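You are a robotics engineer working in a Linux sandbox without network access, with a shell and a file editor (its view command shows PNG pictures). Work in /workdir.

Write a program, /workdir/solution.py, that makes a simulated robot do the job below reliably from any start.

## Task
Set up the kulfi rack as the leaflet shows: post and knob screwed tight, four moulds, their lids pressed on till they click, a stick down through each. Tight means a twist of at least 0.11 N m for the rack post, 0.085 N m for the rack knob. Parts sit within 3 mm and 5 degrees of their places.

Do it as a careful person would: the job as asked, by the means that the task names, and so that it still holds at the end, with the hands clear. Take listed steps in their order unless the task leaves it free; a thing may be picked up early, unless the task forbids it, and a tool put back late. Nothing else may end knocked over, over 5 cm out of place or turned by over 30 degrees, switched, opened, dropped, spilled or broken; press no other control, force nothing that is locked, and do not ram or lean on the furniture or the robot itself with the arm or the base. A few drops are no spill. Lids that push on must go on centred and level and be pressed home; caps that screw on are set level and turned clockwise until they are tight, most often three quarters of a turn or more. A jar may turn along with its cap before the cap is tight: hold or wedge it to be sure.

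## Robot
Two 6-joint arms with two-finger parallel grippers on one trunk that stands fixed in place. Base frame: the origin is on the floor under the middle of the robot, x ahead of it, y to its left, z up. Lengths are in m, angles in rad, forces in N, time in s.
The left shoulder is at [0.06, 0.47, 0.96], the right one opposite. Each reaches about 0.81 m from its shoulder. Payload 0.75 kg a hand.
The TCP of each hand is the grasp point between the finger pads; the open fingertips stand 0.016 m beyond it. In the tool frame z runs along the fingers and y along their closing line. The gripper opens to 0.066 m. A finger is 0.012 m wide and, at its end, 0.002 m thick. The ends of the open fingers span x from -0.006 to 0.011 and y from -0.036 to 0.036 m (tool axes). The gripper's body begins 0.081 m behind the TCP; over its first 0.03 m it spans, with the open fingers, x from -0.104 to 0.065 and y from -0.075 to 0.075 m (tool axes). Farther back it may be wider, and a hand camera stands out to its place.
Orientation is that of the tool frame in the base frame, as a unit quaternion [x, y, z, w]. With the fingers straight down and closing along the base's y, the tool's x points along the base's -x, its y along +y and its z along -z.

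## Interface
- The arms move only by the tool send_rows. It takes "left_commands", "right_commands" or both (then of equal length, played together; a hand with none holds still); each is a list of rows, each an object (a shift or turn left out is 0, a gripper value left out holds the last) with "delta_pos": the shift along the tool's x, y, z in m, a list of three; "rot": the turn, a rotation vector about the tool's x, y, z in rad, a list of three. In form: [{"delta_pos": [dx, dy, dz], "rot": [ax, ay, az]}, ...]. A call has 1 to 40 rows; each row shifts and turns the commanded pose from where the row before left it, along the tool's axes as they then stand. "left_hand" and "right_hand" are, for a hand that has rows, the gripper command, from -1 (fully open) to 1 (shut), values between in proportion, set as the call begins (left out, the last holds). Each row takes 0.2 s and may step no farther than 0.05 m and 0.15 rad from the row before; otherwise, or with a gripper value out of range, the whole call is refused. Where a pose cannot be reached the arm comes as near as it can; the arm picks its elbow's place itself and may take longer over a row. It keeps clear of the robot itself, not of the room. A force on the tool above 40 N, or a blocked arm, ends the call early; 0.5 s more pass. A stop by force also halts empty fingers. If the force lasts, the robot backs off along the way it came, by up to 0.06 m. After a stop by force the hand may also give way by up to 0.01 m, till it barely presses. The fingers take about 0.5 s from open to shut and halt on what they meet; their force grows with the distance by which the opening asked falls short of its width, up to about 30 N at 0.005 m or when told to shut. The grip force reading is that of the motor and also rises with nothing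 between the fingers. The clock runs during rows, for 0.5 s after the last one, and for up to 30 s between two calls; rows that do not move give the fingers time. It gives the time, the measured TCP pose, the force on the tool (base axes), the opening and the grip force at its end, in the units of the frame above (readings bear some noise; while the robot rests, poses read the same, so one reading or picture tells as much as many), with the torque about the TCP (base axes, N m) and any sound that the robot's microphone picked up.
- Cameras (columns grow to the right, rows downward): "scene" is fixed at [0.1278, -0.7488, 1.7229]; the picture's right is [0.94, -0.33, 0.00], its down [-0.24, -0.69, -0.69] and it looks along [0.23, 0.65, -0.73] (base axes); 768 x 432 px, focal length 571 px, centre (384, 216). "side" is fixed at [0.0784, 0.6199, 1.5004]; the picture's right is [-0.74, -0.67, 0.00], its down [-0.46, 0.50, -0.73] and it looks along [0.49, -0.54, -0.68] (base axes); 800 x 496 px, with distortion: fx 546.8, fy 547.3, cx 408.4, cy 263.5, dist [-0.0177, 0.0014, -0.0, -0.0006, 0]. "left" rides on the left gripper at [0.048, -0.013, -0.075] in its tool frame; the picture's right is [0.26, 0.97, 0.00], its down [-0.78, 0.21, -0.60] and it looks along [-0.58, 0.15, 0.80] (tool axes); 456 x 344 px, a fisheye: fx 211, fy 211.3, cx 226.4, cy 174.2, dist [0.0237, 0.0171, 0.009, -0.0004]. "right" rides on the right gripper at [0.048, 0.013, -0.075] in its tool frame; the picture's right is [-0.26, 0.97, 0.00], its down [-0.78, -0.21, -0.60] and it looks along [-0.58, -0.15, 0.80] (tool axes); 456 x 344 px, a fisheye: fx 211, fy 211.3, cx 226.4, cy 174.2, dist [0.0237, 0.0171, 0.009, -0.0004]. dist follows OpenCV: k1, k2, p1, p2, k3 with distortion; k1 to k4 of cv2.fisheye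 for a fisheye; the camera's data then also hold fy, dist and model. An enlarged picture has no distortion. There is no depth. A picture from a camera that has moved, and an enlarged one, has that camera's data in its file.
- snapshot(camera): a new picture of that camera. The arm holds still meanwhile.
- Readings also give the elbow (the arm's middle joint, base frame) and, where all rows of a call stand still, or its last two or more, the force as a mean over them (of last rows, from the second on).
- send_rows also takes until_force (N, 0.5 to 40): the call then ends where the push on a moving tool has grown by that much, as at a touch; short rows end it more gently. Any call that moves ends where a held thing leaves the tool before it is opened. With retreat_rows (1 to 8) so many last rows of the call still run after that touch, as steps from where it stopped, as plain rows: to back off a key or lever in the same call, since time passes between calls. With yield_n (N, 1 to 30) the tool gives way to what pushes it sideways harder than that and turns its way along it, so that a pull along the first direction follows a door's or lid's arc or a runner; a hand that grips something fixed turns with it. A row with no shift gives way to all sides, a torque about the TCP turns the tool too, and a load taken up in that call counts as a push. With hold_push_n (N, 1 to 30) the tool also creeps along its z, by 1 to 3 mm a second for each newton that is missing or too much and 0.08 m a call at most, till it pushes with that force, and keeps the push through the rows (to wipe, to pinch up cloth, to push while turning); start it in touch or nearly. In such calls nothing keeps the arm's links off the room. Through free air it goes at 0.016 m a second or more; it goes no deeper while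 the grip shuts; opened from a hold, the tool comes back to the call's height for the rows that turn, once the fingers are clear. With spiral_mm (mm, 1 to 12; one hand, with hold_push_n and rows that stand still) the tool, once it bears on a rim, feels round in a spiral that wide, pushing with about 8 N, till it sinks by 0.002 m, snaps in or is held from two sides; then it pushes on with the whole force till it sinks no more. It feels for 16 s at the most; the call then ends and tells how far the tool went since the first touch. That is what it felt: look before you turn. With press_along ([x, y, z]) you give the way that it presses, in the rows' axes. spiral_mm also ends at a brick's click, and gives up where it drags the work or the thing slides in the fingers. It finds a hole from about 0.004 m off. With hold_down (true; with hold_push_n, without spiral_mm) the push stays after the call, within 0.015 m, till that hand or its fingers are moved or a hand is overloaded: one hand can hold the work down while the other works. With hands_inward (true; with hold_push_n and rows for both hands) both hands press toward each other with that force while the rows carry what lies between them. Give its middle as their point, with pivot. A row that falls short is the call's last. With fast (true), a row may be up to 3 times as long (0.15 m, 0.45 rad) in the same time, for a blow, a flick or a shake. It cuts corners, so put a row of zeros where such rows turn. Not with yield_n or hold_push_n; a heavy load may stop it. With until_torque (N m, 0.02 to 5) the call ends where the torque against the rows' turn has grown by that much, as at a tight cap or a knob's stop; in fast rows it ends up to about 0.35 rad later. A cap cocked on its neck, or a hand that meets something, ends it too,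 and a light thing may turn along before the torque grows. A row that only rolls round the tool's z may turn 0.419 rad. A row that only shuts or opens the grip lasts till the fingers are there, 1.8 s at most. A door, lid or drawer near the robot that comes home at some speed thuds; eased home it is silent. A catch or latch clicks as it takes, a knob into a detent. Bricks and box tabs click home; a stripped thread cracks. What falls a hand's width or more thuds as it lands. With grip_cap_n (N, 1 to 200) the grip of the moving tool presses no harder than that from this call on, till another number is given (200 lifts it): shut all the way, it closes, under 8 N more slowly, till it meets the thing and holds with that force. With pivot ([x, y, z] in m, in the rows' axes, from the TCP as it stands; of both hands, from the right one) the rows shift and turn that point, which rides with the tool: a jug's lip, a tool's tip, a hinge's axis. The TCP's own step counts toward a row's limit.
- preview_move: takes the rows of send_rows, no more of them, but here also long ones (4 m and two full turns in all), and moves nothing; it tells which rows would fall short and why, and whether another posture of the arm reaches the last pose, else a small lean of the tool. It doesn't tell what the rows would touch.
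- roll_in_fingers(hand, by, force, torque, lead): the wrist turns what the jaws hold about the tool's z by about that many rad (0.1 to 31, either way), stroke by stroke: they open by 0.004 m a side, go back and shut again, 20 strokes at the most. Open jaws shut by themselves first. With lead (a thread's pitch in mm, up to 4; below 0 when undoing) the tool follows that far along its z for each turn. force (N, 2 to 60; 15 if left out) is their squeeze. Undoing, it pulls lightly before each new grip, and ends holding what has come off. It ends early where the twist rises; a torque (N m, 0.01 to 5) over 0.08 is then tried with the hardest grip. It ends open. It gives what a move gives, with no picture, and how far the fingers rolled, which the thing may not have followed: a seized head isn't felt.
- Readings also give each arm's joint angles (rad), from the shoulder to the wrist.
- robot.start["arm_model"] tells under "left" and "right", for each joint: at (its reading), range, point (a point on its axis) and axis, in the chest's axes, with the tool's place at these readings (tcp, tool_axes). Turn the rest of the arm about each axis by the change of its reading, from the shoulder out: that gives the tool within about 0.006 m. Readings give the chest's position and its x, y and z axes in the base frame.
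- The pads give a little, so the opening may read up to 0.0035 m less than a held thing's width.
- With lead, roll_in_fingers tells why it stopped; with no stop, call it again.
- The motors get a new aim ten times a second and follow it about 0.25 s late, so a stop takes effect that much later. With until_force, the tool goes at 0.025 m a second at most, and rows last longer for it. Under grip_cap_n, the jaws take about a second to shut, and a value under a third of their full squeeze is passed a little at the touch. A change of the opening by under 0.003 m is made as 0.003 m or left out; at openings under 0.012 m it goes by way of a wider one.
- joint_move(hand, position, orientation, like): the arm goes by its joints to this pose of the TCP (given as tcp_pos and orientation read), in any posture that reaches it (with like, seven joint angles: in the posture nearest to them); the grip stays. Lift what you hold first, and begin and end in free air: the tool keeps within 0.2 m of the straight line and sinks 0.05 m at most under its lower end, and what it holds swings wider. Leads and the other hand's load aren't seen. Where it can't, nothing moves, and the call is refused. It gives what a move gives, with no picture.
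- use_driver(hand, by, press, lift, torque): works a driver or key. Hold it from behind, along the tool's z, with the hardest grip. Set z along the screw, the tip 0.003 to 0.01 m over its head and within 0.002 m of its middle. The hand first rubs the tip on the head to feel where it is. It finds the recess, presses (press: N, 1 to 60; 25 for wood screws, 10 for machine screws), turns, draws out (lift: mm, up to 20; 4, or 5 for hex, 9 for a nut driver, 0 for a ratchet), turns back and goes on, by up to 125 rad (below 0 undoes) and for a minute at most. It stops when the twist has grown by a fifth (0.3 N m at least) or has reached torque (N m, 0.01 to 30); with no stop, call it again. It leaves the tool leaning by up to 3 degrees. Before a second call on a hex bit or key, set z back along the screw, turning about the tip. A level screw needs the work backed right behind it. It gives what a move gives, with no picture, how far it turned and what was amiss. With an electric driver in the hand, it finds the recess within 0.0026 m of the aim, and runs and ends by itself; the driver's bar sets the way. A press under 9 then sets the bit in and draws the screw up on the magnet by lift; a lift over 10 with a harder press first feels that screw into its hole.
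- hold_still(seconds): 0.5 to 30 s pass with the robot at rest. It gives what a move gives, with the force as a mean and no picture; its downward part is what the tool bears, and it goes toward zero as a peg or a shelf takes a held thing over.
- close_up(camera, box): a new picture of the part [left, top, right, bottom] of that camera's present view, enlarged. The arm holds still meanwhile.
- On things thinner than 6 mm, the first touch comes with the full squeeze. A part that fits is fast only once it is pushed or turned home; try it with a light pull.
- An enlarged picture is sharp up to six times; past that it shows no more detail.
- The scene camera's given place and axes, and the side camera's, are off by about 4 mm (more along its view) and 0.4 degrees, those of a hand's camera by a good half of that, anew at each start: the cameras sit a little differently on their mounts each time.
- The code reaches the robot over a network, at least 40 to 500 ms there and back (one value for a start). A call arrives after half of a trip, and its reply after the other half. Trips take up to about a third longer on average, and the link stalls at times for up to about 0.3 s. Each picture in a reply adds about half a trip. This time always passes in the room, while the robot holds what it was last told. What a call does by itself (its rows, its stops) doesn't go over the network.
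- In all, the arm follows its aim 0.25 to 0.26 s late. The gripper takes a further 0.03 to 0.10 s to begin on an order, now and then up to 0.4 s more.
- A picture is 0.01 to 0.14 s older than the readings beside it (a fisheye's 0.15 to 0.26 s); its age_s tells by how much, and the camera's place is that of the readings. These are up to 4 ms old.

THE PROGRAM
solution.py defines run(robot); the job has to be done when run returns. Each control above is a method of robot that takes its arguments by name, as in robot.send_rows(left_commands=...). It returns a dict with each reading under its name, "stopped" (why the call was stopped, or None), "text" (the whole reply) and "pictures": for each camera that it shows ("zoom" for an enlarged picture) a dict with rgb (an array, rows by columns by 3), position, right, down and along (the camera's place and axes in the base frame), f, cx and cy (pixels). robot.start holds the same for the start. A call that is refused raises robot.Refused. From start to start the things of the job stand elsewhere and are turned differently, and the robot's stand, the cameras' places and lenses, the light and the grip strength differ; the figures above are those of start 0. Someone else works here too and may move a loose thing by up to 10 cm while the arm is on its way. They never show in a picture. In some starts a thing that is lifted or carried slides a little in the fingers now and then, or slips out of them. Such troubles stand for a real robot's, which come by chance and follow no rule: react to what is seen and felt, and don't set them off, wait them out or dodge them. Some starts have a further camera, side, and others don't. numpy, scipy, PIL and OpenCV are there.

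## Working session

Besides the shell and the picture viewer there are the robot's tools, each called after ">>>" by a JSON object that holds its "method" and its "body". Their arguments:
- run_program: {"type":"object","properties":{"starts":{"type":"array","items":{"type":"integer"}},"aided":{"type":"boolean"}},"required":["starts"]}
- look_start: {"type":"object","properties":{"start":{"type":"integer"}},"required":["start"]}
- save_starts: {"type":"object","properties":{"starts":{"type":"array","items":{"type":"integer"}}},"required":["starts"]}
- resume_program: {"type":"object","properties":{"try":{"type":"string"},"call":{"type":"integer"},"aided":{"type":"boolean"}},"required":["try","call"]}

Start 0 reads:
time_s: 0.0
left_tcp_pos: [0.2701, 0.1062, 1.0681]
left_orientation: [0.001, 1.0, 0.005, -0.003]
left_force: [0.6, 0.9, -0.1]
left_wrist_torque: [-0.04, 0.02, 0.03]
left_opening: 0.066
left_grasp_force: 0.0
left_joint angles: [1.047, 0.222, 0.0, 1.257, 0.0, 1.677, 1.044]
left_elbow: [0.122, 0.3629, 1.2399]
right_tcp_pos: [0.3383, -0.7038, 1.0339]
right_orientation: [0.0, 1.0, 0.011, -0.014]
right_force: [-0.6, -1.2, 0.8]
right_wrist_torque: [-0.01, 0.0, 0.0]
right_opening: 0.066
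right_grasp_force: 0.1
right_joint angles: [-0.698, 0.04, 0.0, 1.611, 0.0, 1.527, -0.7]
right_elbow: [0.1149, -0.516, 1.257]
chest position: [0.0, 0.0001, 0.96]
chest axes: [[1.0, -0.0002, 0.0], [0.0002, 1.0, 0.0], [0.0, 0.0, 1.0]]
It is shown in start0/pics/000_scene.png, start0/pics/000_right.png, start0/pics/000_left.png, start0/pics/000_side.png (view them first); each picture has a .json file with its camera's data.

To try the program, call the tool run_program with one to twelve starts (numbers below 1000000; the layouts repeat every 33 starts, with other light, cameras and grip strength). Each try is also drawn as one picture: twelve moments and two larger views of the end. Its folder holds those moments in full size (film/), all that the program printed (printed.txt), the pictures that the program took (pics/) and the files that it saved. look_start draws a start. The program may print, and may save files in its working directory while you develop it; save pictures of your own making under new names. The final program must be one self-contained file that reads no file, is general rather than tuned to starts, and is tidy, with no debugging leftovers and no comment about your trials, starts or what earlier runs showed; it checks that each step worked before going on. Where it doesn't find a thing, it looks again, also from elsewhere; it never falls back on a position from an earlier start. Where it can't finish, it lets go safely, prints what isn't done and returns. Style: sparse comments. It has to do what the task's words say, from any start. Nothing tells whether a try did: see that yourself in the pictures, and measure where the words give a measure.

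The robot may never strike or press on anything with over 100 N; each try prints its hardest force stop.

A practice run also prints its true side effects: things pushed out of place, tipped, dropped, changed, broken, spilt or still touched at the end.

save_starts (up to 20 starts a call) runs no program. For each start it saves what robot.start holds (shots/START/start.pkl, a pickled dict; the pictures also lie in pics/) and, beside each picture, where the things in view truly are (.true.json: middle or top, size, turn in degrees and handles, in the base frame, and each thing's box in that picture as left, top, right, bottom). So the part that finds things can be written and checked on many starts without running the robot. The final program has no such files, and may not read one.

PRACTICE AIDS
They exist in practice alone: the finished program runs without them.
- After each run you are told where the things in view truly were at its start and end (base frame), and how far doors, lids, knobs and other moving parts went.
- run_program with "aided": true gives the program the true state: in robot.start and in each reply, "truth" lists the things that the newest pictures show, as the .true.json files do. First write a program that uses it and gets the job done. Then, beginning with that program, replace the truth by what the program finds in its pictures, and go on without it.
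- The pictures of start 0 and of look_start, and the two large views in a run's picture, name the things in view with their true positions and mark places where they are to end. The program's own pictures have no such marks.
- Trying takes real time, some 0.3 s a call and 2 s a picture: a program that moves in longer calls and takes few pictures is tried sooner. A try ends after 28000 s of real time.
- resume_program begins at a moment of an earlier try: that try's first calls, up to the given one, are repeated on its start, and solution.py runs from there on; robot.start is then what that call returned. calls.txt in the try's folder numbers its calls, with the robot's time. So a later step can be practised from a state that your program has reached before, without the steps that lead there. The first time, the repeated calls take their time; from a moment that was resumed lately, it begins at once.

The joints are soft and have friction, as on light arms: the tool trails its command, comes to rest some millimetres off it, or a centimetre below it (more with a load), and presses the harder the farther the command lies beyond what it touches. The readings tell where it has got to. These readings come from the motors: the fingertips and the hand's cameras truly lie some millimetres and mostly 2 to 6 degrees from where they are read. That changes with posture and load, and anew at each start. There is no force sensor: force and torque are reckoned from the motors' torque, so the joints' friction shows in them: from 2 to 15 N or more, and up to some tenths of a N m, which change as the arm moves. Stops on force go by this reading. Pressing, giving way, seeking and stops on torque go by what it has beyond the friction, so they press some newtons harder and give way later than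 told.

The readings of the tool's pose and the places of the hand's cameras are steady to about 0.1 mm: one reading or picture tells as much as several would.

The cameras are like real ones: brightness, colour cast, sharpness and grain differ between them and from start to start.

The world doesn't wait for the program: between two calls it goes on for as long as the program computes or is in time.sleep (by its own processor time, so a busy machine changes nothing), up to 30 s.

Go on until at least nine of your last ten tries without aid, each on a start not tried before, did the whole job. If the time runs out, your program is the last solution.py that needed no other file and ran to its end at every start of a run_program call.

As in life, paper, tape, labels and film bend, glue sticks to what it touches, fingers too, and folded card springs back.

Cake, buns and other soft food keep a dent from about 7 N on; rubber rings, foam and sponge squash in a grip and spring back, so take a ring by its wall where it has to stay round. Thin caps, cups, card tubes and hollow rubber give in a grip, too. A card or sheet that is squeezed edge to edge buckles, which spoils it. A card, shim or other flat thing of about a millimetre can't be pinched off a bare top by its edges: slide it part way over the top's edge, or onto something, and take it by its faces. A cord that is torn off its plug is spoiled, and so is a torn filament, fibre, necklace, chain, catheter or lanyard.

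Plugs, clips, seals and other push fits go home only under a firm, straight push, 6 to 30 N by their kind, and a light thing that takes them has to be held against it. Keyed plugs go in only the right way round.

```bash
cd /workdir; ls -laR . | head -60; nproc; free -g; python3 -c "import numpy, scipy, cv2, PIL; print(numpy.__version__, scipy.__version__, cv2.__version__, PIL.__version__)"; for f in start0/pics/*.json; do echo $f; cat $f; echo; done
```

```text
.:
total 16
drwxr-xr-x  4 agent agent 4096 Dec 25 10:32 .
drwxr-xr-x 22 root  root  4096 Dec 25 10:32 ..
drwxr-xr-x  2 agent agent 4096 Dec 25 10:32 pics
drwxr-xr-x  3 agent agent 4096 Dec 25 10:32 start0

./pics:
total 8
drwxr-xr-x 2 agent agent 4096 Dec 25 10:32 .
drwxr-xr-x 4 agent agent 4096 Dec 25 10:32 ..

./start0:
total 12
drwxr-xr-x 3 agent agent 4096 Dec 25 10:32 .
drwxr-xr-x 4 agent agent 4096 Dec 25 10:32 ..
drwxr-xr-x 2 agent agent 4096 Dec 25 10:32 pics

./start0/pics:
total 1644
drwxr-xr-x 2 agent agent   4096 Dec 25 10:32 .
drwxr-xr-x 3 agent agent   4096 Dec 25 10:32 ..
-rw-r--r-- 1 agent agent    271 Jan  1  1970 000_left.json
-rw-r--r-- 1 agent agent 266973 Jan  1  1970 000_left.png
-rw-r--r-- 1 agent agent    274 Jan  1  1970 000_right.json
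-rw-r--r-- 1 agent agent 188888 Jan  1  1970 000_right.png
-rw-r--r-- 1 agent agent    199 Jan  1  1970 000_scene.json
-rw-r--r-- 1 agent agent 545056 Jan  1  1970 000_scene.png
-rw-r--r-- 1 agent agent    276 Jan  1  1970 000_side.json
-rw-r--r-- 1 agent agent 646113 Jan  1  1970 000_side.png
2
               total        used        free      shared  buff/cache   available
Mem:               3           0           3           0           0           3
Swap:              0           0           0
2.3.5 1.16.1 4.12.0 12.3.0
start0/pics/000_left.json
{"position": [0.2231, 0.0936, 1.1425], "right": [-0.2546, 0.9669, 0.0107], "down": [0.779, 0.1986, 0.5948], "along": [0.573, 0.1598, -0.8038], "f": 211.0, "cx": 226.4, "cy": 174.2, "fy": 211.3, "dist": [0.0237, 0.0171, 0.009, -0.0004], "model": "fisheye", "age_s": 0.234}
start0/pics/000_right.json
{"position": [0.2921, -0.6922, 1.1106], "right": [0.2558, 0.9667, 0.0139], "down": [0.7916, -0.2177, 0.571], "along": [0.5549, -0.1351, -0.8209], "f": 211.0, "cx": 226.4, "cy": 174.2, "fy": 211.3, "dist": [0.0237, 0.0171, 0.009, -0.0004], "model": "fisheye", "age_s": 0.225}
start0/pics/000_scene.json
{"position": [0.1278, -0.7488, 1.7229], "right": [0.9432, -0.3322, 0.0], "down": [-0.2413, -0.6851, -0.6873], "along": [0.2283, 0.6482, -0.7264], "f": 571.3, "cx": 384.0, "cy": 216.0, "age_s": 0.077}
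start0/pics/000_side.json
{"position": [0.0784, 0.6199, 1.5004], "right": [-0.7404, -0.6721, 0.0], "down": [-0.4582, 0.5048, -0.7316], "along": [0.4917, -0.5417, -0.6817], "f": 546.8, "cx": 408.4, "cy": 263.5, "fy": 547.3, "dist": [-0.0177, 0.0014, -0.0, -0.0006, 0], "model": "radial", "age_s": 0.083}
```

View /workdir/start0/pics/000_scene.png

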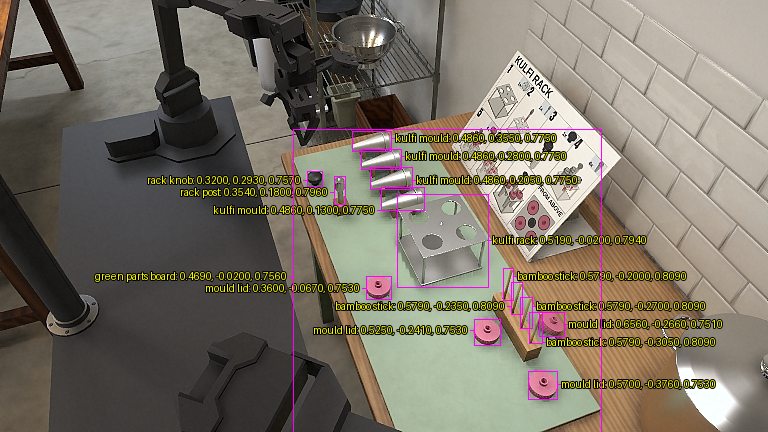

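View /workdir/start0/pics/000_side.png

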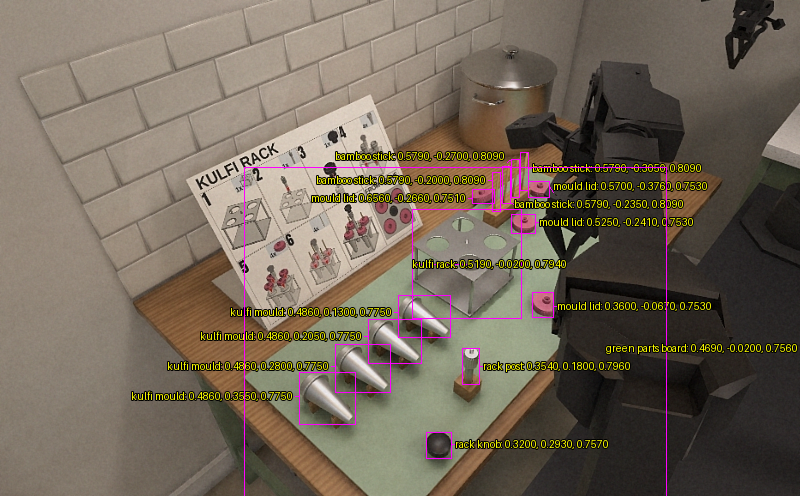

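View /workdir/start0/pics/000_left.png

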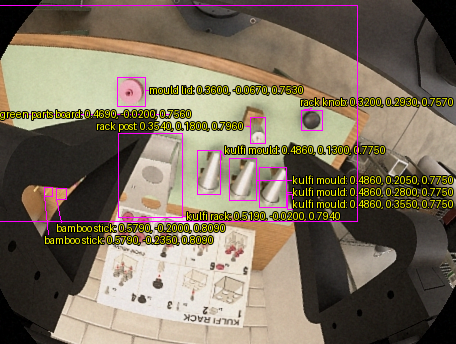

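View /workdir/start0/pics/000_right.png

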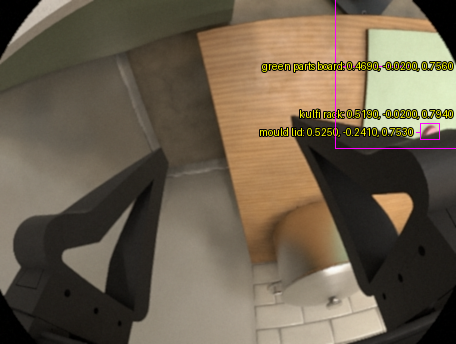

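>>> {"method": "save_starts", "body": {"starts": [0,1,2,3,4,5,6,7,8,9,10,11,12,13,14,15,16,17,18,19]}}

```text
shots/0: start.pkl, pics/000_scene.true.json, pics/000_right.true.json, pics/000_left.true.json, pics/000_side.true.json
shots/1: start.pkl, pics/000_scene.true.json, pics/000_right.true.json, pics/000_left.true.json, pics/000_side.true.json
shots/2: start.pkl, pics/000_scene.true.json, pics/000_right.true.json, pics/000_left.true.json, pics/000_side.true.json
shots/3: start.pkl, pics/000_scene.true.json, pics/000_right.true.json, pics/000_left.true.json, pics/000_side.true.json
shots/4: start.pkl, pics/000_scene.true.json, pics/000_right.true.json, pics/000_left.true.json, pics/000_side.true.json
shots/5: start.pkl, pics/000_scene.true.json, pics/000_right.true.json, pics/000_left.true.json, pics/000_side.true.json
shots/6: start.pkl, pics/000_scene.true.json, pics/000_right.true.json, pics/000_left.true.json, pics/000_side.true.json
shots/7: start.pkl, pics/000_scene.true.json, pics/000_right.true.json, pics/000_left.true.json, pics/000_side.true.json
shots/8: start.pkl, pics/000_scene.true.json, pics/000_right.true.json, pics/000_left.true.json, pics/000_side.true.json
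shots/9: start.pkl, pics/000_scene.true.json, pics/000_right.true.json, pics/000_left.true.json, pics/000_side.true.json
shots/10: start.pkl, pics/000_scene.true.json, pics/000_right.true.json, pics/000_left.true.json, pics/000_side.true.json
shots/11: start.pkl, pics/000_scene.true.json, pics/000_right.true.json, pics/000_left.true.json, pics/000_side.true.json
shots/12: start.pkl, pics/000_scene.true.json, pics/000_right.true.json, pics/000_left.true.json, pics/000_side.true.json
shots/13: start.pkl, pics/000_scene.true.json, pics/000_right.true.json, pics/000_left.true.json, pics/000_side.true.json
shots/14: start.pkl, pics/000_scene.true.json, pics/000_right.true.json, pics/000_left.true.json, pics/000_side.true.json
shots/15: start.pkl, pics/000_scene.true.json, pics/000_right.true.json, pics/000_left.true.json, pics/000_side.true.json
shots/16: start.pkl, pics/000_scene.true.json, pics/000_right.true.json, pics/000_left.true.json, pics/000_side.true.json
shots/17: start.pkl, pics/000_scene.true.json, pics/000_right.true.json, pics/000_left.true.json, pics/000_side.true.json
shots/18: start.pkl, pics/000_scene.true.json, pics/000_right.true.json, pics/000_left.true.json, pics/000_side.true.json
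shots/19: start.pkl, pics/000_scene.true.json, pics/000_right.true.json, pics/000_left.true.json, pics/000_side.true.json
```

```bash
cd /workdir; ls -R shots/0; python3 -c "
import pickle, json
s=pickle.load(open('shots/0/start.pkl','rb'))
for k,v in s.items():
    if k=='pictures':
        for c,p in v.items():
            print(c,{kk:(vv.shape if hasattr(vv,'shape') and kk=='rgb' else vv) for kk,vv in p.items()})
    else: print(k,':',v)
"; cat shots/0/pics/000_scene.true.json
```

```text
shots/0:
pics
start.pkl

shots/0/pics:
000_left.json
000_left.png
000_left.true.json
000_right.json
000_right.png
000_right.true.json
000_scene.json
000_scene.png
000_scene.true.json
000_side.json
000_side.png
000_side.true.json
stopped : None
text : time_s: 0.0
left_tcp_pos: [0.2701, 0.1062, 1.0681]
left_orientation: [0.001, 1.0, 0.005, -0.003]
left_force: [0.6, 0.9, -0.1]
left_wrist_torque: [-0.04, 0.02, 0.03]
left_opening: 0.066
left_grasp_force: 0.0
left_joint angles: [1.047, 0.222, 0.0, 1.257, 0.0, 1.677, 1.044]
left_elbow: [0.122, 0.3629, 1.2399]
right_tcp_pos: [0.3383, -0.7038, 1.0339]
right_orientation: [0.0, 1.0, 0.011, -0.014]
right_force: [-0.6, -1.2, 0.8]
right_wrist_torque: [-0.01, 0.0, 0.0]
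right_opening: 0.066
right_grasp_force: 0.1
right_joint angles: [-0.698, 0.04, 0.0, 1.611, 0.0, 1.527, -0.7]
right_elbow: [0.1149, -0.516, 1.257]
chest position: [0.0, 0.0001, 0.96]
chest axes: [[1.0, -0.0002, 0.0], [0.0002, 1.0, 0.0], [0.0, 0.0, 1.0]]
time_s : 0.0
left_tcp_pos : [0.2701, 0.1062, 1.0681]
left_orientation : [0.001, 1.0, 0.005, -0.003]
left_force : [0.6, 0.9, -0.1]
left_wrist_torque : [-0.04, 0.02, 0.03]
left_opening : 0.066
left_grasp_force : 0.0
left_joint angles : [1.047, 0.222, 0.0, 1.257, 0.0, 1.677, 1.044]
left_elbow : [0.122, 0.3629, 1.2399]
right_tcp_pos : [0.3383, -0.7038, 1.0339]
right_orientation : [0.0, 1.0, 0.011, -0.014]
right_force : [-0.6, -1.2, 0.8]
right_wrist_torque : [-0.01, 0.0, 0.0]
right_opening : 0.066
right_grasp_force : 0.1
right_joint angles : [-0.698, 0.04, 0.0, 1.611, 0.0, 1.527, -0.7]
right_elbow : [0.1149, -0.516, 1.257]
chest position : [0.0, 0.0001, 0.96]
chest axes : [[1.0, -0.0002, 0.0], [0.0002, 1.0, 0.0], [0.0, 0.0, 1.0]]
scene {'position': array([ 0.1278, -0.7488,  1.7229]), 'right': array([ 0.9432, -0.3322,  0.    ]), 'down': array([-0.2413, -0.6851, -0.6873]), 'along': array([ 0.2283,  0.6482, -0.7264]), 'f': 571.3, 'cx': 384.0, 'cy': 216.0, 'age_s': 0.077, 'rgb': (432, 768, 3)}
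right {'position': array([ 0.2921, -0.6922,  1.1106]), 'right': array([0.2558, 0.9667, 0.0139]), 'down': array([ 0.7916, -0.2177,  0.571 ]), 'along': array([ 0.5549, -0.1351, -0.8209]), 'f': 211.0, 'cx': 226.4, 'cy': 174.2, 'fy': 211.3, 'dist': array([ 0.0237,  0.0171,  0.009 , -0.0004]), 'model': 'fisheye', 'age_s': 0.225, 'rgb': (344, 456, 3)}
left {'position': array([0.2231, 0.0936, 1.1425]), 'right': array([-0.2546,  0.9669,  0.0107]), 'down': array([0.779 , 0.1986, 0.5948]), 'along': array([ 0.573 ,  0.1598, -0.8038]), 'f': 211.0, 'cx': 226.4, 'cy': 174.2, 'fy': 211.3, 'dist': array([ 0.0237,  0.0171,  0.009 , -0.0004]), 'model': 'fisheye', 'age_s': 0.234, 'rgb': (344, 456, 3)}
side {'position': array([0.0784, 0.6199, 1.5004]), 'right': array([-0.7404, -0.6721,  0.    ]), 'down': array([-0.4582,  0.5048, -0.7316]), 'along': array([ 0.4917, -0.5417, -0.6817]), 'f': 546.8, 'cx': 408.4, 'cy': 263.5, 'fy': 547.3, 'dist': array([-0.0177,  0.0014, -0.    , -0.0006,  0.    ]), 'model': 'radial', 'age_s': 0.083, 'rgb': (496, 800, 3)}
arm_model : {'left': {'at': [1.04702, 0.22078, 0.0, 1.25594, -0.00017, 1.67709, 1.04441], 'range': [[-3.05433, 3.05433], [-1.81514, 1.22173], [0.0, 0.0], [0.03491, 3.10669], [-3.05433, 3.05433], [-1.8326, 2.19911], [-3.05433, 3.05433]], 'point': [[0.06, 0.47, -0.048], [0.06, 0.47, 0.0], [0.06, 0.47, 0.0], [0.1219, 0.3628, 0.2797], [0.2215, 0.1904, 0.2984], [0.2713, 0.1041, 0.3078], [0.2707, 0.1053, 0.2031]], 'axis': [[0.0, 0.0, -1.0], [0.866, 0.5001, 0.0], [0.0, 0.0, 0.0], [0.866, 0.5001, 0.0], [-0.4979, 0.8622, -0.0938], [0.866, 0.5001, 0.0002], [0.006, -0.0108, 0.9999]], 'slides': [False, False, False, False, False, False, False], 'tcp': [0.2702, 0.1063, 0.1081], 'tool_axes': [[-1.0, 0.0019, 0.0053], [0.0019, 0.9999, 0.0108], [-0.0052, 0.0108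, -0.9999]]}, 'right': {'at': [-0.69831, 0.04014, 0.0, 1.61059, -0.0007, 1.52681, -0.699], 'range': [[-3.05433, 3.05433], [-1.81514, 1.22173], [0.0, 0.0], [0.03491, 3.10669], [-3.05433, 3.05433], [-1.8326, 2.19911], [-3.05433, 3.05433]], 'point': [[0.06, -0.47, -0.0481], [0.06, -0.47, 0.0], [0.06, -0.47, 0.0], [0.1148, -0.516, 0.2974], [0.2675, -0.6442, 0.2814], [0.3439, -0.7083, 0.2734], [0.3409, -0.7059, 0.1687]], 'axis': [[0.0, 0.0, 1.0], [0.6429, 0.766, 0.0], [0.0, 0.0, 0.0], [0.6429, 0.766, 0.0], [0.7635, -0.6408, -0.0799], [0.6428, 0.766, -0.0007], [-0.0281, 0.0227, -0.9993]], 'slides': [False, False, False, False, False, False, False], 'tcp': [0.3383, -0.7037, 0.0738], 'tool_axes': [[-0.9996, -0.0003, 0.0273], [0.0003, 0.9997, 0.0227], [-0.0273, 0.0227, -0.9994]]}}
{"time_s": 0.0, "things": [{"name": "kulfi mould", "centre": [0.486, 0.13, 0.775], "size": [0.052, 0.052, 0.097], "yaw": -90.0, "tilt": 90, "foot_top_z": [0.749, 0.801], "box": [381, 187, 424, 210]}, {"name": "bamboo stick", "centre": [0.579, -0.2, 0.809], "size": [0.005, 0.005, 0.135], "yaw": -90.0, "tilt": 0, "foot_top_z": [0.742, 0.877], "box": [503, 268, 513, 300]}, {"name": "kulfi mould", "centre": [0.486, 0.205, 0.775], "size": [0.052, 0.052, 0.097], "yaw": -90.0, "tilt": 90, "foot_top_z": [0.749, 0.801], "box": [370, 167, 412, 189]}, {"name": "bamboo stick", "centre": [0.579, -0.235, 0.809], "size": [0.005, 0.005, 0.135], "yaw": -90.0, "tilt": 0, "foot_top_z": [0.742, 0.877], "box": [511, 282, 522, 314]}, {"name": "kulfi mould", "centre": [0.486, 0.28, 0.775], "size": [0.052, 0.052, 0.097], "yaw": -90.0, "tilt": 90, "foot_top_z": [0.749, 0.801], "box": [361, 149, 401, 169]}, {"name": "bamboo stick", "centre": [0.579, -0.27, 0.809], "size": [0.005, 0.005, 0.135], "yaw": -90.0, "tilt": 0, "foot_top_z":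 [0.742, 0.877], "box": [520, 297, 532, 328]}, {"name": "kulfi mould", "centre": [0.486, 0.355, 0.775], "size": [0.052, 0.052, 0.097], "yaw": -90.0, "tilt": 90, "foot_top_z": [0.749, 0.801], "box": [352, 131, 391, 151]}, {"name": "bamboo stick", "centre": [0.579, -0.305, 0.809], "size": [0.005, 0.005, 0.135], "yaw": -90.0, "tilt": 0, "foot_top_z": [0.742, 0.877], "box": [529, 312, 542, 343]}, {"name": "rack post", "centre": [0.354, 0.18, 0.796], "size": [0.022, 0.022, 0.109], "yaw": -90.0, "tilt": 0, "foot_top_z": [0.742, 0.851], "box": [334, 176, 345, 204]}, {"name": "rack knob", "centre": [0.32, 0.293, 0.757], "size": [0.036, 0.036, 0.03], "yaw": 126.0, "tilt": 0, "foot_top_z": [0.742, 0.772], "box": [307, 171, 322, 186]}, {"name": "mould lid", "centre": [0.36, -0.067, 0.753], "size": [0.05, 0.05, 0.022], "yaw": -95.0, "tilt": 0, "foot_top_z": [0.742, 0.764], "box": [366, 276, 391, 299]}, {"name": "mould lid", "centre": [0.525, -0.241, 0.753], "size": [0.05, 0.05, 0.022], "yaw": 152.0, "tilt": 0, "foot_top_z": [0.742, 0.764], "box": [474, 319, 500, 345]}, {"name": "mould lid", "centre": [0.57, -0.376, 0.753], "size": [0.05, 0.05, 0.022], "yaw": -75.0, "tilt": 0, "foot_top_z": [0.742, 0.764], "box": [528, 371, 557, 399]}, {"name": "mould lid", "centre": [0.656, -0.266, 0.751], "size": [0.05, 0.05, 0.022], "yaw": -172.0, "tilt": 26, "foot_top_z": [0.729, 0.773], "box": [539, 312, 564, 336]}, {"name": "kulfi rack", "centre": [0.519, -0.02, 0.794], "size": [0.144, 0.144, 0.105], "yaw": -90.0, "tilt": 0, "foot_top_z": [0.742, 0.847], "box": [397, 194, 488, 287]}, {"name": "green parts board", "centre": [0.469, -0.02, 0.756], "size": [0.86, 0.36, 0.052], "yaw": -90.0, "tilt": 0, "foot_top_z": [0.73, 0.782], "box": [293, 129, 601, 432]}]}
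```

>>> {"method": "save_starts", "body": {"starts": [20,21,22,23,24,25,26,27,28,29,30,31,32]}}

```text
shots/20: start.pkl, pics/000_scene.true.json, pics/000_right.true.json, pics/000_left.true.json, pics/000_side.true.json
shots/21: start.pkl, pics/000_scene.true.json, pics/000_right.true.json, pics/000_left.true.json, pics/000_side.true.json
shots/22: start.pkl, pics/000_scene.true.json, pics/000_right.true.json, pics/000_left.true.json, pics/000_side.true.json
shots/23: start.pkl, pics/000_scene.true.json, pics/000_right.true.json, pics/000_left.true.json, pics/000_side.true.json
shots/24: start.pkl, pics/000_scene.true.json, pics/000_right.true.json, pics/000_left.true.json, pics/000_side.true.json
shots/25: start.pkl, pics/000_scene.true.json, pics/000_right.true.json, pics/000_left.true.json, pics/000_side.true.json
shots/26: start.pkl, pics/000_scene.true.json, pics/000_right.true.json, pics/000_left.true.json, pics/000_side.true.json
shots/27: start.pkl, pics/000_scene.true.json, pics/000_right.true.json, pics/000_left.true.json, pics/000_side.true.json
shots/28: start.pkl, pics/000_scene.true.json, pics/000_right.true.json, pics/000_left.true.json, pics/000_side.true.json
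shots/29: start.pkl, pics/000_scene.true.json, pics/000_right.true.json, pics/000_left.true.json, pics/000_side.true.json
shots/30: start.pkl, pics/000_scene.true.json, pics/000_right.true.json, pics/000_left.true.json, pics/000_side.true.json
shots/31: start.pkl, pics/000_scene.true.json, pics/000_right.true.json, pics/000_left.true.json, pics/000_side.true.json
shots/32: start.pkl, pics/000_scene.true.json, pics/000_right.true.json, pics/000_left.true.json, pics/000_side.true.json
```

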